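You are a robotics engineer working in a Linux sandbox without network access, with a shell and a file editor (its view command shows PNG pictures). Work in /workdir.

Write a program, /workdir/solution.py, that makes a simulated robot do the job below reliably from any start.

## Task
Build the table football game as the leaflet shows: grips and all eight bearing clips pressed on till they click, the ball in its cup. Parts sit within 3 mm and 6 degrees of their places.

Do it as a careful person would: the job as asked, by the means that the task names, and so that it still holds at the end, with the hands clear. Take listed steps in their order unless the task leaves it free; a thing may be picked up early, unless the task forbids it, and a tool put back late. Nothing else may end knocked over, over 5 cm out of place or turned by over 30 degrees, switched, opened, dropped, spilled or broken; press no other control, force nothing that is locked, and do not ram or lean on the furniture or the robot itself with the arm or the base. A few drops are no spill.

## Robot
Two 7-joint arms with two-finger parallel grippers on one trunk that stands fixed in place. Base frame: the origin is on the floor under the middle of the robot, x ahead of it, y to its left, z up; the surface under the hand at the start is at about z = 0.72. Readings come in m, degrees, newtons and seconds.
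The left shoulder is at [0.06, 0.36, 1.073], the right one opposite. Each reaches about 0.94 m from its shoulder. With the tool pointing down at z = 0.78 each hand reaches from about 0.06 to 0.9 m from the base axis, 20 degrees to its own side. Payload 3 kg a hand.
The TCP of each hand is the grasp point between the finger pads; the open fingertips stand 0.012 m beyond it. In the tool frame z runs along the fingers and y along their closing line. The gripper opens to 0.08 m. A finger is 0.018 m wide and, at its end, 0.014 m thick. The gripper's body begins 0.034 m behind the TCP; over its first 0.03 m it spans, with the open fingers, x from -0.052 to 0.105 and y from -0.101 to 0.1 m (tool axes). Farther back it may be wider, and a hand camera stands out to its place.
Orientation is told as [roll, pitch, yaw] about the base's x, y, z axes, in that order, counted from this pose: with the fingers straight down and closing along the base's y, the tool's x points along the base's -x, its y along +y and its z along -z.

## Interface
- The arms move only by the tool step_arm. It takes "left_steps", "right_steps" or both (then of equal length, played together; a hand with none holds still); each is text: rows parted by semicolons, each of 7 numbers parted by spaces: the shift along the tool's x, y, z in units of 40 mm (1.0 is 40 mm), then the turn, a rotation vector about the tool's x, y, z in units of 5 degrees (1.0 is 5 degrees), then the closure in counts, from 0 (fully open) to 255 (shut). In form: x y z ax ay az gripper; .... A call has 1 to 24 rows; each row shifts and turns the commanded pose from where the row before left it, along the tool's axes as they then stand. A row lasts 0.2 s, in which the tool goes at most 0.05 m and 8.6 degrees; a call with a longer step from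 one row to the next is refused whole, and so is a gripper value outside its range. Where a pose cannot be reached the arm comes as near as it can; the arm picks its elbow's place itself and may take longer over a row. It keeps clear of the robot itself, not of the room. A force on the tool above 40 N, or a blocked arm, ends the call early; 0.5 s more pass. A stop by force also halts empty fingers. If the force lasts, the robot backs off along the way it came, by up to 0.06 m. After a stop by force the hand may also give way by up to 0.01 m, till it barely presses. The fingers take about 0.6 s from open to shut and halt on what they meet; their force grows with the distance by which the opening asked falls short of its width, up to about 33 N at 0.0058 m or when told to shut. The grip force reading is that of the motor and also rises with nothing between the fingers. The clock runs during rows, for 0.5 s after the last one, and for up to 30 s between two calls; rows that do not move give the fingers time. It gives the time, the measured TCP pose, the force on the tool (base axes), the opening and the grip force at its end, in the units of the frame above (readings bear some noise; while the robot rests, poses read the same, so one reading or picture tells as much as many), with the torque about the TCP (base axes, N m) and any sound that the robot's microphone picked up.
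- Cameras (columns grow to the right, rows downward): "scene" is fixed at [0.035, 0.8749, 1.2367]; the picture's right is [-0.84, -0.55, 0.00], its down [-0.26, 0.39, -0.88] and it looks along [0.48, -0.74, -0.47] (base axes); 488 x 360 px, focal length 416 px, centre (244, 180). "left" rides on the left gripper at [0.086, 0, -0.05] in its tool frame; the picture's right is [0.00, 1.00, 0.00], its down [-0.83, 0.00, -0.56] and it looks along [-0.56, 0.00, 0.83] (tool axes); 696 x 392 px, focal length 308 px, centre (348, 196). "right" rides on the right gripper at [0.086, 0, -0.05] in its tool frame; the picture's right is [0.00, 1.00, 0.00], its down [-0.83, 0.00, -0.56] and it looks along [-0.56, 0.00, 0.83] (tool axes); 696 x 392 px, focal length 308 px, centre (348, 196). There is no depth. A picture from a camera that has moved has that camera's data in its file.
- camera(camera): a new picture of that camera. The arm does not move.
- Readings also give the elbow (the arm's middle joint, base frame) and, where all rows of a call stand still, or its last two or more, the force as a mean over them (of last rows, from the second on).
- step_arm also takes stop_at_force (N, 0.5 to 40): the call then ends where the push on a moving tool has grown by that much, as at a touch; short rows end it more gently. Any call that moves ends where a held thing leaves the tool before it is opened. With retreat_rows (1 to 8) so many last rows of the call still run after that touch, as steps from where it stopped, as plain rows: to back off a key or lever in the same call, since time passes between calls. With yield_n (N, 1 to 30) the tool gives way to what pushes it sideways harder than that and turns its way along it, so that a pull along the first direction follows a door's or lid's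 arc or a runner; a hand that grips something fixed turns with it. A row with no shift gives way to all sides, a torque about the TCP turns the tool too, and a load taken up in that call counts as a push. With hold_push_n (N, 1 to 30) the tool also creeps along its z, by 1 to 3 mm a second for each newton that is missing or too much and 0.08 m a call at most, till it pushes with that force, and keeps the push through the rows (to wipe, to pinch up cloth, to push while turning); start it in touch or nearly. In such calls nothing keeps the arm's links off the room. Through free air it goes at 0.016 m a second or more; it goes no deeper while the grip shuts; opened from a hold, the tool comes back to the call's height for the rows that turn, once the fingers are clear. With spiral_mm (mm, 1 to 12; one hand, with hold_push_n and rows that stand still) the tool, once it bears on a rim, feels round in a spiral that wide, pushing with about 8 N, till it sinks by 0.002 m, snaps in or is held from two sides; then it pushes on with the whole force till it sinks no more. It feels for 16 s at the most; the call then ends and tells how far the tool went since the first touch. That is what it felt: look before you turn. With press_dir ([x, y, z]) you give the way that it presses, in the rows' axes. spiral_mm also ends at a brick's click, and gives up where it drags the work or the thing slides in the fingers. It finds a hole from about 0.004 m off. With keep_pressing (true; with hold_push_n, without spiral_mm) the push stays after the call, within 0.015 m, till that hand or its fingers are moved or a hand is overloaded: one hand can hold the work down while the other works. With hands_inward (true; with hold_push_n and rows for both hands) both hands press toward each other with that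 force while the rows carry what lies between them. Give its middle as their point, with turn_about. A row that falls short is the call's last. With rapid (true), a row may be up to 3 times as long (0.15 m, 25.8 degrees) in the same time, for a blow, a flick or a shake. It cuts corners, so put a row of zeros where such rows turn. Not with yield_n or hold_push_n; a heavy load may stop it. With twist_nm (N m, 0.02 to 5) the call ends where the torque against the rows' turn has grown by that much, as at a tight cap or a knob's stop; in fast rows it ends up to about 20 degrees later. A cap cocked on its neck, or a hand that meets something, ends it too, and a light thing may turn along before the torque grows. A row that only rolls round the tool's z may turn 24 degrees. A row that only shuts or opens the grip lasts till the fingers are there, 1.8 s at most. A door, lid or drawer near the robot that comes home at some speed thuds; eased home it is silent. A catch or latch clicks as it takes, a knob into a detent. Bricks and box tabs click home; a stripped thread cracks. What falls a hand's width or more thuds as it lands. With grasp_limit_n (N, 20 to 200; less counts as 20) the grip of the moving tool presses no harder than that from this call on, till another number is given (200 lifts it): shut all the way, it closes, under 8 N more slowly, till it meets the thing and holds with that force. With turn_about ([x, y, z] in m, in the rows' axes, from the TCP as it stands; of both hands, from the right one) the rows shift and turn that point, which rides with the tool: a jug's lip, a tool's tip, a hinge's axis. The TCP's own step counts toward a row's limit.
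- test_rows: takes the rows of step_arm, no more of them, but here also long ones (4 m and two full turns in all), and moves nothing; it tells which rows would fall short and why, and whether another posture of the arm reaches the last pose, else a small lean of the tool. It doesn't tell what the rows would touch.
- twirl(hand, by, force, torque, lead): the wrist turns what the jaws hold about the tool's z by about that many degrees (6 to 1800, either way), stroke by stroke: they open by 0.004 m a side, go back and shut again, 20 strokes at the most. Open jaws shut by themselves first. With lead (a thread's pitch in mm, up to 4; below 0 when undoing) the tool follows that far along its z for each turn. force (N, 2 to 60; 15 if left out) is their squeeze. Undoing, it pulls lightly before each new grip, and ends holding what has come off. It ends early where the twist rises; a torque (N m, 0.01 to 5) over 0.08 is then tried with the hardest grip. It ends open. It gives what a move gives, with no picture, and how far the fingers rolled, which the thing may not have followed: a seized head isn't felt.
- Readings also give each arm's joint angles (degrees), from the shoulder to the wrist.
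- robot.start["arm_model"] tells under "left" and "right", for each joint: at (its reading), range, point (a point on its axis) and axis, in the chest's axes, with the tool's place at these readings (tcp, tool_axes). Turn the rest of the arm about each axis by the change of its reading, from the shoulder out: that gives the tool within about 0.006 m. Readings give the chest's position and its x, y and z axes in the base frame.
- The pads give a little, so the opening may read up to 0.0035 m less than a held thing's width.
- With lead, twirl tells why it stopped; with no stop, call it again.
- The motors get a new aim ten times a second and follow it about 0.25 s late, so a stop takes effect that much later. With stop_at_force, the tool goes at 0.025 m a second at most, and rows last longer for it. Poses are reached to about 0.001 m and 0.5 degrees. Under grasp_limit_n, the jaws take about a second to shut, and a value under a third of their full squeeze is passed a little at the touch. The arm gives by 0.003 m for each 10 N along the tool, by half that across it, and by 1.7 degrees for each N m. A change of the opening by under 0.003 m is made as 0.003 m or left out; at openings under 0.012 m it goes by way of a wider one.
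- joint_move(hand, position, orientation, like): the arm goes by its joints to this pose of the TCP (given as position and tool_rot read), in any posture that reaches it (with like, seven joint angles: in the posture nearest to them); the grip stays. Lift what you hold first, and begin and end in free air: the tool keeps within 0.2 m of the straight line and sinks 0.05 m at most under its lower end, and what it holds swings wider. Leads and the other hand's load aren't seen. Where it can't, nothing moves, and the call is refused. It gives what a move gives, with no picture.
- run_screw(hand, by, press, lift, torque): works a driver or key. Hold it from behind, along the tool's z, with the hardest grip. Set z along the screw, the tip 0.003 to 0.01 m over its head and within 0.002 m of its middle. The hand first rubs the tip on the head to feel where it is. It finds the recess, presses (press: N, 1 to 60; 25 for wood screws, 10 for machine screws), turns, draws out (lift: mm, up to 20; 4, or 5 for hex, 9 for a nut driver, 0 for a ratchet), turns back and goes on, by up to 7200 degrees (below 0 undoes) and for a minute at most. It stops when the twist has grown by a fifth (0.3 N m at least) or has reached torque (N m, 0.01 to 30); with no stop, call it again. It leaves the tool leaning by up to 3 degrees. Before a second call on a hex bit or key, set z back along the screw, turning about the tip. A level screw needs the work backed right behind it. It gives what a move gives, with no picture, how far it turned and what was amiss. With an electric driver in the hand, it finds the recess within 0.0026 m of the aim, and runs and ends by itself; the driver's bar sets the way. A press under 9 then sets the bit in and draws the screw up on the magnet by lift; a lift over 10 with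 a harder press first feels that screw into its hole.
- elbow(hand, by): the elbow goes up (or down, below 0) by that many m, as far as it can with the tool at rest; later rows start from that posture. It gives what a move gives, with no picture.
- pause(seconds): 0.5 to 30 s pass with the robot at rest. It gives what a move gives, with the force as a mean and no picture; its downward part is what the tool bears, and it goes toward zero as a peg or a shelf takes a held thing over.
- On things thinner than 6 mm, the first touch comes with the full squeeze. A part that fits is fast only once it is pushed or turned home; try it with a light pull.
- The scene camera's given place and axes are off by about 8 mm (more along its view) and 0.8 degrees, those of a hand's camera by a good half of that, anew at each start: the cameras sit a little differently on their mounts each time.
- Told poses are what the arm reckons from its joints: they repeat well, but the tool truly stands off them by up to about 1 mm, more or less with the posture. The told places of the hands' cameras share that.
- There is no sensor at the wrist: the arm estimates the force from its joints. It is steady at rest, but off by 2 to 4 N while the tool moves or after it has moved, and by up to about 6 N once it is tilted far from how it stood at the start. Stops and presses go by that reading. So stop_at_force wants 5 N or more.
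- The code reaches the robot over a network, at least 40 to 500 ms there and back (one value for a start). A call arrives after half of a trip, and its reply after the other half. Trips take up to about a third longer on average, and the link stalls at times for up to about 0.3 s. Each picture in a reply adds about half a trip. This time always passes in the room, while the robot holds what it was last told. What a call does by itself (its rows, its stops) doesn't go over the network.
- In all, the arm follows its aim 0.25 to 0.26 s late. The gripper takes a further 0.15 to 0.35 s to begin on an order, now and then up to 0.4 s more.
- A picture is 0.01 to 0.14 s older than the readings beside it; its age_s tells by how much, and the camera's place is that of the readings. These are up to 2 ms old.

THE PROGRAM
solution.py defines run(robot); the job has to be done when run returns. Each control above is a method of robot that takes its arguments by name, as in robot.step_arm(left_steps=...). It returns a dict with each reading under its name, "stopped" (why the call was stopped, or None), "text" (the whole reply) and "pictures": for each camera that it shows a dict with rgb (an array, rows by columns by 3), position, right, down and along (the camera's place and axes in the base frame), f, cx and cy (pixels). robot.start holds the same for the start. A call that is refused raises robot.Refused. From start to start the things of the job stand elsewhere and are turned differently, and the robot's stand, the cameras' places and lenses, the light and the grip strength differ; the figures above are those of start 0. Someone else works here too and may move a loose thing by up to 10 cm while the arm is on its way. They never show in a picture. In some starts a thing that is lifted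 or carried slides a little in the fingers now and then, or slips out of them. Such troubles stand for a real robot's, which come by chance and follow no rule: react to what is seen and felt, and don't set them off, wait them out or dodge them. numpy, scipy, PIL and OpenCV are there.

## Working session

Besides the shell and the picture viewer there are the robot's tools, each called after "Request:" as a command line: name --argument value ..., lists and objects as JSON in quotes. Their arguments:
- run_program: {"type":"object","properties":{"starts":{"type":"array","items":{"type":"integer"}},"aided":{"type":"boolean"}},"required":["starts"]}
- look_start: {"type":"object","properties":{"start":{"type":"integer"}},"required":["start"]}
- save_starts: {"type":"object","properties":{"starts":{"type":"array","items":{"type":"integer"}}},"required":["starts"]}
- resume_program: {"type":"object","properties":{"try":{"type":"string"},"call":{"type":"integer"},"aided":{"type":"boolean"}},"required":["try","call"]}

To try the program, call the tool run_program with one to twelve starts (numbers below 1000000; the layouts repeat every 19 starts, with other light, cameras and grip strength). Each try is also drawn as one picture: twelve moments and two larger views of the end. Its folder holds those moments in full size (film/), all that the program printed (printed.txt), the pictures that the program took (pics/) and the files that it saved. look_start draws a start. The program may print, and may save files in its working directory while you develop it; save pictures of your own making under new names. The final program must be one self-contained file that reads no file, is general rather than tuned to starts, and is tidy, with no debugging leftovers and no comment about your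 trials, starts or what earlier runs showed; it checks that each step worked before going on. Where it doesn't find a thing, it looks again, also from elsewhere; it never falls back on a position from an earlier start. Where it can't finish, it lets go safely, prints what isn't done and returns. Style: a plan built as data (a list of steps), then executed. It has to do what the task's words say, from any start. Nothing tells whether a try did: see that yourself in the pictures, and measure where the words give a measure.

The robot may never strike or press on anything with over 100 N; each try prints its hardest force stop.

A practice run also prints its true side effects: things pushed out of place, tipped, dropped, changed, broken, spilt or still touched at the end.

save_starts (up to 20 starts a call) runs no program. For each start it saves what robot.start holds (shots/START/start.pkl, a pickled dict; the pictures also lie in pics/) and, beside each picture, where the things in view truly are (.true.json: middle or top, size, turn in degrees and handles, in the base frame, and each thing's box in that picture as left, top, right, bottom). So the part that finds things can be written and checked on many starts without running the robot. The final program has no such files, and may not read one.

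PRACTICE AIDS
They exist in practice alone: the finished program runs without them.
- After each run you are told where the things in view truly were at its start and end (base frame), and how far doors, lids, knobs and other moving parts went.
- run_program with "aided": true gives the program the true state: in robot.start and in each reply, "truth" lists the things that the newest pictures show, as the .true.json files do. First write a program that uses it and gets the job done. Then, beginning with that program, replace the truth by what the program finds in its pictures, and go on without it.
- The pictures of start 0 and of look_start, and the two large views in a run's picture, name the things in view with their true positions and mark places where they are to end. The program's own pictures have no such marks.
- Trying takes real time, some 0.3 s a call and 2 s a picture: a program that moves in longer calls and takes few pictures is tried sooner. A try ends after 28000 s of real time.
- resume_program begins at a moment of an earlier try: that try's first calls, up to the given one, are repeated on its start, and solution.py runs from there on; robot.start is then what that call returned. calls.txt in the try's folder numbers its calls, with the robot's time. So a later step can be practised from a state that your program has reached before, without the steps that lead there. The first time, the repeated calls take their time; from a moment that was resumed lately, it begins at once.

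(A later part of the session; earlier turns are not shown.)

```bash
cd /workdir; ls; wc -l dev/parts/*.py; cat dev/parts/a_*.py dev/parts/b_*.py
```

```text
dev
pics
runs
shots
solution.py
start0
tmp
   84 dev/parts/a_geometry.py
  182 dev/parts/b_models.py
  270 dev/parts/c_vision.py
  182 dev/parts/d_find.py
  234 dev/parts/e_arm.py
  101 dev/parts/f_grasps.py
  233 dev/parts/g_shop.py
  198 dev/parts/h_handling.py
  218 dev/parts/i_builder.py
   40 dev/parts/j_plan.py
    8 dev/parts/z_debug.py
 1750 total
"""Builds the table football game in the leaflet's order: goals, rods, bearing clips, grips, ball.

Every part is a small solid model that is fitted to the hand cameras' pictures. The same models
make a height map against which grasps and paths are checked. Lengths in the models are in mm,
all others in m; poses are 4 x 4 matrices in the base frame unless said otherwise.
"""
from dataclasses import dataclass
from functools import cache, cached_property
from itertools import product

import cv2
import numpy as np
from scipy.optimize import least_squares
from scipy.spatial.transform import Rotation

MM, DEG = 1e-3, np.pi / 180
TABLE = 0.72
SIDES = {"left": 1, "right": -1}


class Trouble(Exception):
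    """An action did not work; the step may be tried again."""


# ---------------------------------------------------------------- poses

def pose(position=(0, 0, 0), rotation=np.eye(3)):
    T = np.eye(4)
    T[:3, :3], T[:3, 3] = rotation, position
    return T


def shift(x=0.0, y=0.0, z=0.0):
    return pose((x, y, z))


def raised(T, by):
    return shift(z=by) @ T


def turn(axes, *degrees):
    angles = degrees if len(degrees) > 1 else degrees[0]
    return pose(rotation=Rotation.from_euler(axes, angles, degrees=True).as_matrix())


def inv(T):
    return pose(-T[:3, :3].T @ T[:3, 3], T[:3, :3].T)


def at(T, points):
    return np.asarray(points, float) @ T[:3, :3].T + T[:3, 3]


def nudge(six):
    """The pose of a shift and a rotation vector."""
    return pose(six[:3], Rotation.from_rotvec(six[3:]).as_matrix())


def twist(T):
    return np.r_[T[:3, 3], Rotation.from_matrix(T[:3, :3]).as_rotvec()]


def gap(A, B):
    """Distance (m) and angle (degrees) between two poses."""
    six = twist(inv(A) @ B)
    return np.linalg.norm(six[:3]), np.linalg.norm(six[3:]) / DEG


def heading(T):
    return np.arctan2(T[1, 0] - T[0, 1], T[0, 0] + T[1, 1]) / DEG


def levelled(T):
    """A pose as if it stood flat on the table."""
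    return shift(*T[:2, 3], TABLE) @ turn("z", heading(T))


DOWN = turn("y", 180)


def tool(position, yaw=0.0, pitch=0.0):
    return pose(position) @ turn("z", yaw) @ turn("y", pitch) @ DOWN


# ---------------------------------------------------------------- solid models

# The edges of what is "shiny" (steel, goal posts) are not used for fitting.
PAINTS = {"table": (125, 130, 128), "wood": (185, 150, 100), "green": (35, 105, 45), "red": (170, 35, 42),
          "blue": (40, 72, 160), "black": (40, 40, 43), "white": (215, 215, 212), "shiny": (170, 172, 176)}
PAINT = {name: number for number, name in enumerate(PAINTS)}
RGB = np.array(list(PAINTS.values()), float)


class Solid:
    """The convex body between two like polygons."""

    def __init__(self, first, second, paint):
        a, b = np.array(first, float) * MM, np.array(second, float) * MM
        a_next, b_next, n = np.roll(a, -1, 0), np.roll(b, -1, 0), len(a)
        self.paint = PAINT[paint]
        self.points = np.vstack([a, b])
        self.middle = self.points.mean(0)
        self.radius = np.linalg.norm(self.points - self.middle, axis=1).max()
        lids = [np.cross(p[1] - p[0], p[2] - p[0]) for p in (a, b)]
        normals, on_face = np.vstack([np.cross(a_next - a, b - a), *lids]), np.vstack([a, a[0], b[0]])
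        outward = np.sign(((on_face - self.middle) * normals).sum(1))
        self.normals = normals * (outward / np.linalg.norm(normals, axis=1))[:, None]
        self.offsets = (self.normals * on_face).sum(1)
        self.edges = np.vstack([np.stack(ends, 1) for ends in ((a, a_next), (b, b_next), (a, b))])
        k = np.arange(n)
        self.edge_faces = np.c_[np.tile(k, 3), np.r_[np.full(n, n), np.full(n, n + 1), (k - 1) % n]]


class Shape:
    """Solids, a floor whose own edges are not to be seen, and white lines on that floor."""

    def __init__(self, solids, floor=(), lines=()):
        lines = np.array(lines, float).reshape(-1, 2, 3) * MM
        aside = np.cross([0, 0, 1], np.diff(lines, axis=1))
        aside *= 1.1 * MM / np.linalg.norm(aside, axis=2, keepdims=True)
        borders = np.vstack([lines + aside, (lines - aside)[:, ::-1]])
        self.solids = [*solids, *floor]
        self.points = np.vstack([s.points for s in solids])
        self.middle = (self.points.min(0) + self.points.max(0)) / 2
        self.edges = np.vstack([s.edges for s in solids] + [borders])
        self.edge_normals = np.vstack([s.normals[s.edge_faces] for s in solids]
                                      + [np.tile([0, 0, 1.0], (len(borders), 2, 1))])
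        self.is_line = np.arange(len(self.edges)) >= len(self.edges) - len(borders)


def rectangle(x0, x1, y0, y1, z):
    return [(x0, y0, z), (x1, y0, z), (x1, y1, z), (x0, y1, z)]


def box(x0, x1, y0, y1, z0, z1, paint):
    return Solid(rectangle(x0, x1, y0, y1, z0), rectangle(x0, x1, y0, y1, z1), paint)


def drum(axis, start, end, radius, paint, centre=(0, 0), sides=16, end_radius=None):
    """A prism or cone along an axis (0, 1 or 2); the radius is that across its flats."""
    angles = (np.arange(sides) + 0.5) * 2 * np.pi / sides
    unit = np.c_[np.cos(angles), np.sin(angles)] / np.cos(np.pi / sides) ** (1 if sides <= 8 else 0.5)
    return Solid(np.insert(centre + radius * unit, axis, start, axis=1),
                 np.insert(centre + (end_radius or radius) * unit, axis, end, axis=1), paint)


SLOTS = {("keeper", "red"): -100, ("striker", "blue"): -34, ("striker", "red"): 34, ("keeper", "blue"): 100}
MEN = {"keeper": (0,), "striker": (-33, 33)}
WALL, WALL_TOP, ROD_LEVEL, CAP_END, BARE_END = 91, 77.6, 61.5, -123, 149


def frame_model():
    """x runs to the blue end, y to the wall with the cup, z up from the table."""
    solids = [box(-173, 173, -97, 97, 0, 12.7, "wood"), drum(2, WALL_TOP, 86, 12.4, "black", (0, WALL), 20)]
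    floor = [box(-135.3, 135.3, -85, 85, 12.7, 15.7, "green")]
    angles = np.linspace(0, 2 * np.pi, 41)
    circle = 28.2 * np.c_[np.cos(angles), np.sin(angles)]
    lines = [((0, -80.9), (0, 80.9)), *zip(circle[:-1], circle[1:])]
    for y in (-1, 1):
        solids.append(box(-147, 147, y * 85.03, y * 97.03, 12.7, 58.5, "wood"))
        for half, low, high in ((3.64, 58.5, 66.7), (7.17, 66.7, WALL_TOP)):
            cuts = [-147, *(slot + k * half for slot in SLOTS.values() for k in (-1, 1)), 147]
            solids += [box(a, b, y * 85.03, y * 97.03, low, high, "wood") for a, b in zip(cuts[::2], cuts[1::2])]
        lines.append(((-132.9, y * 80.9), (132.9, y * 80.9)))
    for x, team in ((-1, "red"), (1, "blue")):
        solids.append(box(x * 169.6, x * 173, -29.8, 29.8, 12.7, 20.4, team))
        floor.append(box(x * 91, x * 131.8, -45.8, 45.8, 15.7, 15.72, team))
        lines.append(((x * 89.9, -46.9), (x * 89.9, 46.9)))
        for y in (-1, 1):
            solids += [box(x * 135.3, x * 147, y * 29.8, y * 85, 12.7, 65.4, team),
                       box(x * 147, x * 173, y * 29.8, y * 33.5, 12.7, 20.4, team)]
            lines += [((x * 89.9, y * 46.9), (x * 132.9, y * 46.9)), ((x * 132.9, y * 50), (x * 132.9, y * 80.9))]
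    return Shape(solids, floor, [[(*end, 15.75) for end in line] for line in lines])


def rack_model():
    return Shape([box(-50, 50, -100, 100, 0, 4.3, "wood"),
                  *(box(-50, 50, y * 83.4, y * 93, 4.3, 52, "wood") for y in (-1, 1)),
                  *(box(a, b, y * 83.4, y * 93, 52, 59, "wood")
                    for y in (-1, 1) for a, b in ((-50, -33.6), (-26.4, 26.4), (33.6, 50)))])


def rod_model(men, team):
    """y runs along the axis to the bare end, z to the men's heads."""
    solids = [drum(1, CAP_END + 6.7, BARE_END, 3, "shiny", sides=12), drum(1, CAP_END, CAP_END + 6.7, 5, "black"),
              *(drum(1, y - 5, y + 5, 6.8, "black") for y in (-58.2, 58.2))]
    for y in men:
        solids += [box(-5.4, 5.4, y - 8.6, y + 8.6, -12, 9.5, team), box(-2.4, 2.4, y - 3.8, y + 3.8, -35.3, -21.6, team),
                   box(-4.3, 4.3, y - 6.3, y + 6.3, -21.6, -12, "white"), box(-3.4, 3.4, y - 6.2, y + 6.2, -43, -35.3, "black"),
                   drum(2, 9.5, 16.5, 5.3, "white", (0, y), 10), drum(2, 16.5, 20, 5.3, "white", (0, y), 10, 2)]
    return Shape(solids)


def goal_model(team):
    """The mouth faces +x."""
    return Shape([box(-16.5, 12.7, -28.8, 28.8, 44, 47.6, team), box(-16.5, -13.7, -26.1, 26.1, 0, 44, team),
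                  *(box(-16.5, 12.7, y * 26.1, y * 28.8, 0, 44, team) for y in (-1, 1)),
                  *(box(12.7, 16.5, y * 25, y * 28.8, 0, 44, "shiny") for y in (-1, 1)),
                  box(12.7, 16.5, -28.8, 28.8, 44, 47.6, "shiny")])


def clip_model():
    """x runs along the wall that it straddles."""
    return Shape([box(-13, 13, -9.4, 9.4, 11, 17, "black"), box(-6.75, 6.75, -6.2, 6.2, 0, 11, "black"),
                  Solid(rectangle(-13, 13, -9.4, 9.4, 17), rectangle(-12, 12, -8.4, 8.4, 18), "black"),
                  *(box(-13, 13, y * 6.6, y * 9.4, 0, 11, "black") for y in (-1, 1))])


def grip_model(team):
    """The bore opens toward -y."""
    return Shape([drum(1, -28, 24, 10, team, sides=8), drum(1, 24, 28, 10, team, sides=8, end_radius=8)])


def ball_model():
    angles = np.radians(np.linspace(-80, 80, 9))
    heights, radii = 10.05 * np.sin(angles), 10.05 * np.cos(angles)
    return Shape([drum(2, heights[k], heights[k + 1], radii[k], "white", end_radius=radii[k + 1]) for k in range(8)])


def leaflet_model():
    """A board that leans back from its lower edge, in strips for the height map."""
    return Shape([Solid(rectangle(0.5 * w, 0.5 * w + 20, -213, 213, 0), rectangle(0.5 * w, 0.5 * w + 20, -213, 213, 0.866 * w + 9), "white")
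                  for w in range(0, 307, 10)])


@cache
def model(kind, team=""):
    if kind in MEN:
        return rod_model(MEN[kind], team)
    if kind == "ring":
        return Shape([drum(2, 0, 8.4, 12.4, "black", sides=20)])
    if team:
        return {"goal": goal_model, "grip": grip_model}[kind](team)
    return {"frame": frame_model, "rack": rack_model, "clip": clip_model, "ball": ball_model,
            "leaflet": leaflet_model}[kind]()


def fingers_model(opening):
    """A generous hull of the fingers, in the tool frame."""
    inner = opening / MM / 2
    return Shape([Solid(rectangle(-10, 10, y * inner, y * (inner + 17), 13),
                        rectangle(-14, 14, y * inner, y * (inner + 36), -40), "black") for y in (-1, 1)])


@dataclass(eq=False)
class Thing:
    """score tells how well it fits the pictures, lead how strongly they speak against its being turned end for end."""
    kind: str
    team: str
    T: np.ndarray
    score: float = 0.0
    lead: float = 0.0

    @property
    def shape(self):
        return model(self.kind, self.team)

    @property
    def middle(self):
        return at(self.T, self.shape.middle)


def scene_of(things):
    return [(thing.shape, thing.T) for thing in things]
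```

```bash
cd /workdir; cat dev/parts/c_*.py dev/parts/d_*.py
```

```text
# ---------------------------------------------------------------- pictures

def ramp(values, low, high):
    return np.clip((values - low) / (high - low), 0, 1)


def cast(scene, eye, rays):
    """Depth, paint and normal where each ray first meets the scene, a list of (shape, pose)."""
    depth, paint, normal = np.full(len(rays), np.inf), np.zeros(len(rays), int), np.zeros((len(rays), 3))
    length = np.linalg.norm(rays, axis=1)
    for shape, T in scene:
        origin, ways = at(inv(T), eye), rays @ T[:3, :3]
        for solid in shape.solids:
            to_middle = solid.middle - origin
            near = np.flatnonzero(to_middle @ to_middle - (ways @ to_middle / length) ** 2 < solid.radius ** 2)
            if not len(near):
                continue
            slope = ways[near] @ solid.normals.T
            meets = (solid.offsets - solid.normals @ origin) / np.where(np.abs(slope) < 1e-12, 1e-12, slope)
            entries = np.where(slope < 0, meets, -np.inf)
            entry = entries.max(1)
            hit = (entry > 0) & (entry < np.where(slope >= 0, meets, np.inf).min(1)) & (entry < depth[near])
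            depth[near[hit]], paint[near[hit]] = entry[hit], solid.paint
            normal[near[hit]] = solid.normals[entries[hit].argmax(1)] @ T[:3, :3].T
    return depth, paint, normal


@dataclass
class Outline:
    """Points of a model's visible edges: in the model, in the picture, and how the picture agrees."""
    points: np.ndarray
    pixels: np.ndarray
    normals: np.ndarray
    paints: np.ndarray
    offsets: np.ndarray = None
    strength: np.ndarray = None


class View:
    """One picture of a hand camera."""

    def __init__(self, picture, mount_error, hand):
        self.image = picture["rgb"].astype(np.float32)
        self.size = np.array(self.image.shape[1::-1])
        self.f, self.centre = picture["f"], np.array([picture["cx"], picture["cy"]]) - 0.5
        axes = Rotation.from_matrix(np.c_[picture["right"], picture["down"], picture["along"]])
        self.told = pose(picture["position"], axes.as_matrix())
        self.T = self.told @ mount_error
        self.hand = hand

    @property
    def eye(self):
        return self.T[:3, 3]

    def project(self, points):
        seen = at(inv(self.T), points)
        return self.centre + self.f * seen[..., :2] / np.maximum(seen[..., 2:], 0.01), seen[..., 2]

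    def rays(self, pixels):
        flat = (np.reshape(pixels, (-1, 2)) - self.centre) / self.f
        return np.c_[flat, np.ones(len(flat))] @ self.T[:3, :3].T

    def on_level(self, pixels, z):
        rays = self.rays(pixels)
        return self.eye + rays * ((z - self.eye[2]) / np.minimum(rays[:, 2], -1e-3))[:, None]

    def inside(self, pixels, margin=3):
        return ((pixels > margin) & (pixels < self.size - 1 - margin)).all(-1)

    def sample(self, pixels):
        pixels = pixels.astype(np.float32)
        return cv2.remap(self.image, pixels[..., 0], pixels[..., 1], cv2.INTER_LINEAR, borderMode=cv2.BORDER_REPLICATE)

    def paint(self, canvas, scene, corner=(0, 0), scale=1):
        """Draws the scene's paint numbers, far solids first."""
        solids = [(solid, T) for shape, T in scene for solid in shape.solids]
        solids.sort(key=lambda item: at(item[1], item[0].middle)[2])
        for solid, T in solids:
            pixels, depth = self.project(at(T, solid.points))
            if depth.max() > 0.01:
                hull = cv2.convexHull(np.round(16 * (pixels - corner) / scale).astype(np.int32))
                cv2.fillConvexPoly(canvas, hull, solid.paint, shift=4)
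        return canvas

    def covered(self, scene):
        return self.paint(np.zeros(self.size[::-1], np.uint8), scene) > 0

    @cached_property
    def colours(self):
        """For each paint, how much every pixel looks like it (0 to 1)."""
        logs = np.log(cv2.GaussianBlur(self.image, (0, 0), 0.8) + 8)
        warm, cold, light = logs[..., 0] - logs[..., 1], logs[..., 2] - logs[..., 1], logs.mean(2)
        plain = (np.abs(warm) < 0.3) & (np.abs(cold) < 0.18) & (light > np.median(light) - 0.3)
        warm, cold = warm - np.median(warm[plain]), cold - np.median(cold[plain])
        maps = {"red": ramp(warm + 0.7 * np.minimum(cold, 0), 0.25, 0.5), "blue": ramp(cold, 0.18, 0.36),
                "green": ramp(np.minimum(-warm, -cold), 0.12, 0.32)}
        maps["wood"] = ramp(warm - cold, 0.2, 0.36) * ramp(warm, 0, 0.08) * (1 - maps["red"])
        grey = 1 - np.maximum.reduce(list(maps.values()))
        level = np.median(light[plain])
        maps["vivid"] = (1 - grey) * (logs.max(2) > level)
        small = cv2.resize((45 * np.where(grey > 0.5, light, level)).astype(np.uint8), None, fx=0.25, fy=0.25)
        width = int(np.clip(0.011 * self.f / (self.eye[2] - TABLE), 5, 30))
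        ground = cv2.resize(cv2.medianBlur(small, 2 * width + 1), tuple(self.size)) / np.float32(45)
        maps["black"] = grey * ramp(ground - light, 0.12, 0.36)
        maps["white"] = grey * ramp(light - ground, 0.04, 0.2)
        return maps

    @cached_property
    def slopes(self):
        """Which way the picture changes at each pixel; about of unit length on a sharp edge."""
        light = cv2.GaussianBlur(np.log(self.image + 8).mean(2), (0, 0), 0.8)
        slopes = np.dstack([cv2.Sobel(light, -1, *order) / 8 for order in ((1, 0), (0, 1))])
        return slopes / (cv2.dilate(np.linalg.norm(slopes, axis=2), np.ones((3, 3))) + 0.025)[..., None]

    def outline(self, shape, T, others, spacing=3.0, creases=False):
        """The colour borders and painted lines that this view should show of a shape."""
        facing = np.einsum("ekj,ej->ek", shape.edge_normals, at(inv(T), self.eye) - shape.edges[:, 0]) > 0
        sharp = (shape.edge_normals[:, 0] * shape.edge_normals[:, 1]).sum(1) < 0.9
        ends, depth = self.project(at(T, shape.edges))
        spans = shape.edges[:, 1] - shape.edges[:, 0]
        length = np.minimum(np.linalg.norm(spans, axis=1) * self.f / np.maximum(depth.mean(1), 0.06),
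                            np.linalg.norm(ends[:, 1] - ends[:, 0], axis=1))
        shown = facing.any(1) & (sharp | ~facing.all(1) | shape.is_line) & (depth.max(1) > 0.03) & (length > 1)
        counts = np.where(shown, np.maximum(1, length // spacing), 0).astype(int)
        edge = np.repeat(np.arange(len(counts)), counts)
        share = (np.arange(len(edge)) - np.repeat(np.cumsum(counts) - counts, counts) + 0.5) / counts[edge]
        points = shape.edges[edge, 0] + spans[edge] * share[:, None]
        pixels, depth = self.project(at(T, points))
        keep = (depth > 0.03) & self.inside(pixels)
        edge, points, pixels, depth = edge[keep], points[keep], pixels[keep], depth[keep]
        along = self.project(at(T, points + 1e-3 * spans[edge]))[0] - pixels
        normals = along[:, ::-1] * [-1, 1] / (np.linalg.norm(along, axis=1, keepdims=True) + 1e-12)

        def beside(scene, *steps):
            hits = cast(scene, self.eye, self.rays(np.vstack([pixels + step * normals for step in steps])))
            return [values.reshape(len(steps), len(pixels), *values.shape[1:]) for values in hits]

        others = [*others, *self.hand]
        met, paints, faces = beside([(shape, T), *others], 0, -1.3, 1.3)
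        visible = (met[0] > depth - 0.6 * MM) & (beside(others, -3, 3)[0].min(0) > depth - 3 * MM)
        border = (paints[1] != paints[2]) & (paints[1:] != PAINT["shiny"]).all(0)
        crease = creases & (paints[1] == paints[2]) & ((faces[1] * faces[2]).sum(1) < 0.75)
        use = visible & (border | crease | shape.is_line[edge])
        paints[1:, shape.is_line[edge]] = [[PAINT["green"]], [PAINT["white"]]]
        return Outline(points[use], pixels[use], normals[use], paints[1:, use].T)

    def search(self, outline, reach):
        """Finds, across each outline point, the nearest edge with the right change of colour."""
        outline.offsets, outline.strength = np.zeros((2, len(outline.points)))
        if not len(outline.points):
            return outline
        steps = np.arange(-np.ceil(reach) - 4, np.ceil(reach) + 4.01, 0.5)
        grid = outline.pixels[:, None] + steps[:, None] * outline.normals[:, None]
        along = (outline.normals[:, ::-1] * [1, -1])[:, None]
        profile = cv2.GaussianBlur(sum(self.sample(grid + k * along) for k in (-1, 0, 1)) / 3, (5, 1), 1.0)
        change = profile[:, 4:] - profile[:, :-4]
        wanted = RGB[outline.paints[:, 1]] - RGB[outline.paints[:, 0]]
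        wanted -= 0.75 * wanted.mean(1, keepdims=True) * (np.ptp(wanted, axis=1) > 40)[:, None]
        size = np.linalg.norm(wanted, axis=1, keepdims=True)
        score = np.where(size > 1, np.einsum("nsc,nc->ns", change, wanted / (size + 1e-9)), np.linalg.norm(change, axis=2))
        # What stands out of its surroundings is a real edge; a shadow's soft border does not.
        crisp = score[:, 5:-5] - np.maximum(score[:, 10:] + score[:, :-10], 0) / 2
        steps, before, here, after = steps[7:-7], score[:, 4:-6], score[:, 5:-5], score[:, 6:-4]
        peak = (here >= before) & (here > after) & (np.abs(steps) <= reach)
        best = np.arange(len(here)), np.where(peak, crisp / (1 + (steps / reach) ** 2), -1e9).argmax(1)
        bend = np.minimum(before[best] - 2 * here[best] + after[best], -1e-6)
        outline.offsets = steps[best[1]] + np.clip(0.25 * (before[best] - after[best]) / bend, -0.5, 0.5)
        outline.strength = np.where(peak[best], crisp[best], 0)
        return outline


def spread(xy=0.0, z=0.0, tilt=0.0, yaw=0.0):
    """How far (mm, degrees) a pose may be off along and about the base's axes."""
    return np.array([xy * MM, xy * MM, z * MM, tilt * DEG, tilt * DEG, yaw * DEG]) + 1e-6


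@dataclass
class Fit:
    T: np.ndarray
    score: float
    count: int
    information: np.ndarray


def fit(view, shape, T, freedom, reaches=(6, 4, 2.5, 2), others=(), pivot=None, creases=False):
    """Moves a shape till its outline lies on the picture's edges; the score is the share that does.

    freedom holds the likely sizes of the shifts along and the turns about the pivot's axes.
    """
    pivot = pose(T[:3, 3]) if pivot is None else pivot
    local, six = inv(pivot) @ T, np.zeros(6)
    for reach in reaches:
        placed = pivot @ nudge(six)
        found = view.search(view.outline(shape, placed @ local, others, creases=creases), reach)
        points = at(local, found.points)
        seen = at(inv(view.T) @ placed, points)
        slope = np.c_[found.normals, -(found.normals * seen[:, :2]).sum(1) / seen[:, 2]] * view.f / seen[:, 2:]
        slope = slope @ view.T[:3, :3].T
        J = np.c_[slope @ pivot[:3, :3], np.cross(points, slope @ placed[:3, :3])]
        step, trust = np.zeros(6), ramp(found.strength, 4, 10)
        for scale in (reach / 2, reach / 3, reach / 4, reach / 5, reach / 5):
            weights = trust / (1 + ((found.offsets - J @ step) / scale) ** 2)
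            information = J.T @ (J * weights[:, None])
            step = np.linalg.solve(information + np.diag(freedom ** -2.0),
                                   J.T @ (weights * found.offsets) - six / freedom ** 2)
        six += step
    rounding = np.maximum(0, 0.5 * MM * view.f / seen[:, 2] - 0.4)
    agrees = trust * (1 - ramp(np.abs(found.offsets - J @ step) - rounding, 0.5, 1.3))
    return Fit(pivot @ nudge(six) @ local, agrees.sum() / (len(agrees) + 2), len(agrees), information)


def scan(view, maps, shape, guesses, reach):
    """Slides each guessed pose over the colour maps by up to reach (m); gives (score, pose), best first."""
    results = []
    for T in guesses:
        middle = at(T, shape.middle)
        pixel, depth = view.project(middle)
        pixels = np.clip(view.project(at(T, shape.points))[0], -200, view.size + 200)
        scale = max(1, int(np.sqrt(np.prod(np.ptp(pixels, axis=0))) / 40))
        corner, slack = np.floor(pixels.min(0)) - 4 * scale, int(reach * view.f / depth / scale) + 1
        size = (np.ptp(pixels, axis=0) / scale).astype(int) + 10
        stencil = view.paint(np.zeros(size[::-1], np.uint8), [(shape, T)], corner, scale)
        window = np.c_[scale * np.eye(2), corner - slack * scale]
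        total = 0
        for name, colour in maps.items():
            inner = (stencil == PAINT[name]).astype(np.float32)
            rim = cv2.dilate(inner, np.ones((5, 5))) - inner
            patch = cv2.warpAffine(colour, window, tuple(size + 2 * slack), flags=cv2.INTER_LINEAR | cv2.WARP_INVERSE_MAP)
            total += cv2.matchTemplate(patch, inner / (inner.sum() + 1) - rim / (rim.sum() + 1), cv2.TM_CCORR) / len(maps)
        if len(shape.solids) < 8:
            edges = view.outline(shape, T, [], max(2, np.ptp(pixels, axis=0).max() / 16), creases=True)
            steps = np.mgrid[-slack:slack + 1, -slack:slack + 1].reshape(2, -1).T[:, ::-1] * scale
            if len(edges.points):
                there = (edges.pixels + steps[:, None]).astype(np.float32)
                slopes = cv2.remap(view.slopes, there, None, cv2.INTER_LINEAR)
                total = 0.5 * total + (np.einsum("snk,nk->sn", slopes, edges.normals) ** 2).mean(1).reshape(total.shape)
        _, score, _, place = cv2.minMaxLoc(total)
        moved = view.on_level(pixel + (np.array(place) - slack) * scale, middle[2])[0]
        results.append((score, pose(moved - middle) @ T))
    return sorted(results, key=lambda result: -result[0])


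def likeness(view, shape, T, others):
    """How many more of a shape's pixels have their colour than lack it."""
    pixels = view.project(at(T, shape.points))[0]
    low, high = np.clip([pixels.min(0), pixels.max(0) + 1], 0, view.size - 1).astype(int)
    grid = np.mgrid[low[0]:high[0], low[1]:high[1]].reshape(2, -1).T
    depth, paints, _ = cast([(shape, T)], view.eye, view.rays(grid))
    paints[depth > cast([*others, *view.hand], view.eye, view.rays(grid))[0]] = PAINT["table"]
    return sum((2 * view.colours[name][tuple(grid[paints == PAINT[name]].T[::-1])] - 1).sum()
               for name in ("red", "blue", "black"))


def bore_evidence(view, T, others):
    """Above 0 where the end of a grip that the view shows agrees with the bore being at -y."""
    end = np.sign(at(inv(T), view.eye)[1])
    face = T @ shift(y=end * 28 * MM)
    eye = at(inv(face), view.eye)
    distance = np.linalg.norm(eye)
    area = end * eye[1] / distance * (view.f * 3.4 * MM / distance) ** 2
    spots = np.array([(x, 0, z) for x, z in product(np.linspace(-6, 6, 13), repeat=2) if np.hypot(x, z) < 6.6]) * MM
    pixels, depth = view.project(at(face, spots))
    if area < 2 or not view.inside(pixels).all() or (cast([*others, *view.hand], view.eye, view.rays(pixels))[0] < depth).any():
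        return 0.0
    light = np.log(view.sample(pixels[None])[0].max(1) + 8)
    middle = np.linalg.norm(spots, axis=1) < 3.1 * MM
    dip = np.percentile(light[~middle], 40) - np.percentile(light[middle], 20)
    return -end * np.clip(dip - 0.12, -0.1, 0.2) * 10 * area


# ---------------------------------------------------------------- finding things

FLAT = spread(xy=8, yaw=20)

# Per paint: the kinds that a blob of it may be, the blob's area in mm^2, and the maps that the scan uses.
BLOBS = [("wood", ["rack"], 3000, 40000),
         ("red", ["goal", "grip"], 400, 9000), ("blue", ["goal", "grip"], 400, 9000),
         ("black", ["clip", "ring"], 150, 3500), ("white", ["ball"], 100, 900)]
RESTS = {"grip": [shift(z=10 * MM)], "ball": [shift(z=10 * MM)]}
YAWS = {"frame": range(0, 360, 6), "rack": range(0, 180, 6), "ring": [0], "ball": [0]}
TWO_WAYS = {"goal", "grip", *MEN}


def blobs(view, colour, least, most, bridge=5):
    """Middle pixel and radius (m) of the patches of a colour map."""
    mask = cv2.morphologyEx((colour > 0.5).astype(np.uint8), cv2.MORPH_OPEN, np.ones((3, 3)))
    count, _, stats, middles = cv2.connectedComponentsWithStats(cv2.morphologyEx(mask, cv2.MORPH_CLOSE, np.ones((bridge, bridge))))
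    for middle, area in zip(middles[1:], stats[1:, cv2.CC_STAT_AREA]):
        depth = view.project(view.on_level(middle, TABLE + 0.015)[0])[1]
        area *= (depth / view.f / MM) ** 2
        if depth < 0.65 and least < area < most:
            yield middle, np.sqrt(area / np.pi) * MM


def best_guesses(view, maps, pixel, radius, kind, team):
    """The three poses of one kind of thing that cover a blob best, if any does."""
    shape, guesses = model(kind, team), []
    for rest, yaw in product(RESTS.get(kind, [np.eye(4)]), YAWS.get(kind, range(0, 180, 15))):
        T = shift(z=TABLE) @ turn("z", yaw) @ rest
        middle = at(T, shape.middle)
        guesses.append(pose(view.on_level(pixel, middle[2])[0] - middle) @ T)
    ranked = scan(view, maps, shape, guesses, 0.8 * radius)
    ranked = scan(view, maps, shape, [T for _, T in ranked[:4]], 0.2 * radius)
    return [T for score, T in ranked[:3] if score > 0.25]


def find_frame(view, fitted=()):
    """The frame's pose in a picture, or None; fitted holds what is built in, in the frame's axes."""
    free = ~view.covered(view.hand)
    maps = {name: view.colours[name] * free for name in ("green", "red", "blue")}
    results = [fit(view, model("frame"), T, spread(10, 6, 0.6, 8), (16, 12, 8, 5, 3, 2),
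                   [(thing.shape, T @ thing.T) for thing in fitted])
               for pixel, radius in blobs(view, maps["green"], 3000, 60000, 15)
               for T in best_guesses(view, maps, pixel, 0.11, "frame", "")[:2]]
    best = max(results, key=lambda result: result.score, default=None)
    if best and best.score > 0.45 and best.count > 200:
        return levelled(best.T)
    return None


def identify(view, maps, pixel, radius, kind, team, others):
    """The best pose of one kind of thing at a blob."""
    tries = best_guesses(view, maps, pixel, radius, kind, team)
    if kind in TWO_WAYS:
        tries += [T @ turn("z", 180) for T in tries[:1]]
    reaches = (12, 8, 5, 3, 2) if radius > 0.04 else (5, 3, 2)
    results = [fit(view, model(kind, team), T, FLAT, reaches, others) for T in tries]
    return max((Thing(kind, team, result.T, result.score * min(1, result.count / 12)) for result in results),
               key=lambda thing: thing.score, default=Thing(kind, team, np.eye(4)))


def rods_in(rack, views, others):
    """The rods that lie in a rack."""
    for x in (-30 * MM, 30 * MM):
        place = rack.T @ shift(x, 0, 55.1 * MM)
        view = max(views, key=lambda view: len(view.outline(model("striker", "red"), place, others).points))
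        fits = {name: fit(view, model(*name), place, spread(xy=4, z=1, yaw=1), (8, 5, 3, 2), others) for name in SLOTS}
        name = max(fits, key=lambda name: likeness(view, model(*name), fits[name].T, others))
        rod = Thing(*name, fits[name].T)
        if confirm(rod, views, others) > 0.5:
            yield rod


def confirm(thing, views, others):
    """Refines a thing's pose, turns it the right way round and scores it, by the views that show it best."""
    views = [view for view in views if view.inside(view.project(thing.middle)[0], 10)]

    def fits(T):
        return [fit(view, thing.shape, T, spread(xy=3, yaw=4), (7, 4, 3, 2), others) for view in views]

    def evidence(view, T):
        return bore_evidence(view, T, others) if thing.kind == "grip" else likeness(view, thing.shape, T, others)

    results = fits(thing.T)
    if thing.kind in TWO_WAYS:
        turned = fits(thing.T @ turn("z", 180))
        thing.lead += sum(evidence(view, one.T) - evidence(view, other.T)
                          for view, one, other in zip(views, results, turned) if max(one.score, other.score) > 0.45)
        if thing.lead < 0:
            thing.T, thing.lead, results = thing.T @ turn("z", 180), -thing.lead, turned
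    results.sort(key=lambda result: -result.score * result.count ** 0.5)
    results = [result for result in results if result.count > 15][:4]
    if results:
        thing.T, thing.score = results[0].T, np.mean([result.score for result in results])
    return thing.score


def find_things(views, known, wanted, witnesses=()):
    """New things of the wanted kinds; known is the scene so far, witnesses are further views."""
    found = []
    for (paint, kinds, least, most), view in product(BLOBS, views):
        kinds = [kind for kind in kinds if kind in wanted]
        if not kinds:
            continue
        others = known + scene_of(found)
        free = 1 - cv2.dilate(view.covered(others + view.hand).astype(np.float32), np.ones((5, 5)))
        maps = {paint: view.colours[paint] * free}
        team = paint if paint in ("red", "blue") else ""
        for pixel, radius in blobs(view, maps[paint], least, most):
            options = [identify(view, maps, pixel, radius, kind, team, others) for kind in kinds]
            options = [thing for thing in options if thing.score > 0.3 and not overlaps(thing, found)]
            for thing in options:
                confirm(thing, [*views, *witnesses], others)
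            best = max(options, key=lambda thing: thing.score, default=None)
            if best and best.score > 0.5:
                found.append(best)
                if best.kind == "rack":
                    found += rods_in(best, [*views, *witnesses], others + scene_of([best]))
    return found


def overlaps(thing, things):
    radius = np.ptp(thing.shape.points, axis=0)[:2].min()
    return any(np.linalg.norm(thing.middle - other.middle) < 0.8 * radius for other in things)


def calibrate(views, T):
    """How a camera sits on its mount, the frame's pose, and the worst misfit, from views of the frame."""
    x, slack = np.zeros(10), np.diag(spread(xy=0.25, z=0.25, tilt=0.04, yaw=0.04) ** 2)
    prior = np.r_[spread(5, 5, 0.5, 0.5), spread(20, 0.4, 0, 5)[[0, 1, 2, 5]]]

    def frame_pose(x):
        return pose(x[6:9]) @ T @ turn("z", x[9] / DEG)

    def misfits(x):
        for view, result in zip(views, results):
            expected = view.T @ inv(view.told @ nudge(x[:6])) @ frame_pose(x)
            miss = np.r_[expected[:3, 3] - result.T[:3, 3], twist(expected @ inv(result.T))[3:]]
            yield np.linalg.solve(np.linalg.cholesky(np.linalg.inv(result.information + np.eye(6)) + slack), miss)

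    for reaches in ((20, 14, 10, 7, 5, 3), (5, 3, 2, 2)):
        for view in views:
            view.T = view.told @ nudge(x[:6])
        results = [fit(view, model("frame"), frame_pose(x), spread(6, 6, 0.6, 1), reaches) for view in views]
        x = least_squares(lambda x: np.concatenate([*misfits(x), x / prior]), x, loss="soft_l1", x_scale=prior).x
    worst = max(np.abs(miss).max() + 10 * (result.score < 0.45) for miss, result in zip(misfits(x), results))
    return nudge(x[:6]), frame_pose(x), worst


# What is printed on the leaflet: the kind of mark, mm up the board, mm across it, and its weight.
PRINTS = [*(("line", up, np.linspace(-203, 203, 41), 1) for up in (11, 100, 189)),
          *(("line", up, np.linspace(-203, 203, 4), 2) for up in (33, 55, 78, 122, 144, 167)),
          ("green", 56, (3, -135), 40), ("green", 26, (108,), 20), ("green", 135, (135, 8, -134), 20)]


def find_leaflet(views, known):
    """The pose at which the leaflet's grid and its drawn pitches lie best on the pictures."""
    cell, back, reach = 0.004, 16, 64
    xs, ys = np.meshgrid(np.arange(0.55, 1.4, cell), np.arange(-0.5, 0.5, cell), indexing="ij")
    votes = np.zeros((len(PRINTS), *xs.shape))
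    for view in views:
        free = cv2.erode(np.float32(~view.covered(known + view.hand)), np.ones((9, 9)))
        light = np.log(cv2.GaussianBlur(view.image.mean(2), (0, 0), 0.7) + 8)
        lines = ramp(cv2.morphologyEx(light, cv2.MORPH_BLACKHAT, np.ones((5, 5))), 0.03, 0.1)
        maps = {name: cv2.GaussianBlur(marks * free, (0, 0), blur) - cv2.GaussianBlur(marks * free, (0, 0), 4 * blur)
                for name, marks, blur in (("line", lines, 1.2), ("green", view.colours["green"], 6))}
        for row, (name, up, _, weight) in zip(votes, PRINTS):
            pixels = view.project(np.stack([xs, ys, 0 * xs + TABLE + 0.866 * up * MM], -1))[0].astype(np.float32)
            row += weight * cv2.remap(maps[name], pixels, None, cv2.INTER_LINEAR)
    best = Thing("leaflet", "", np.eye(4), -np.inf)
    for yaw in range(-12, 13):
        total = 0
        for row, (_, up, places, _) in zip(votes, PRINTS):
            for across in places:
                i, j = np.round(at(turn("z", yaw), [0.5 * up * MM, across * MM, 0])[:2] / cell).astype(int) + [back, reach]
                total = total + row[i:i + len(xs) - reach - back, j:j + len(xs[0]) - 2 * reach]
        i, j = np.unravel_index(total.argmax(), total.shape)
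        if total[i, j] > best.score:
            best.T, best.score = shift(xs[i + back, 0], ys[0, j + reach], TABLE) @ turn("z", yaw), total[i, j]
    return best
```

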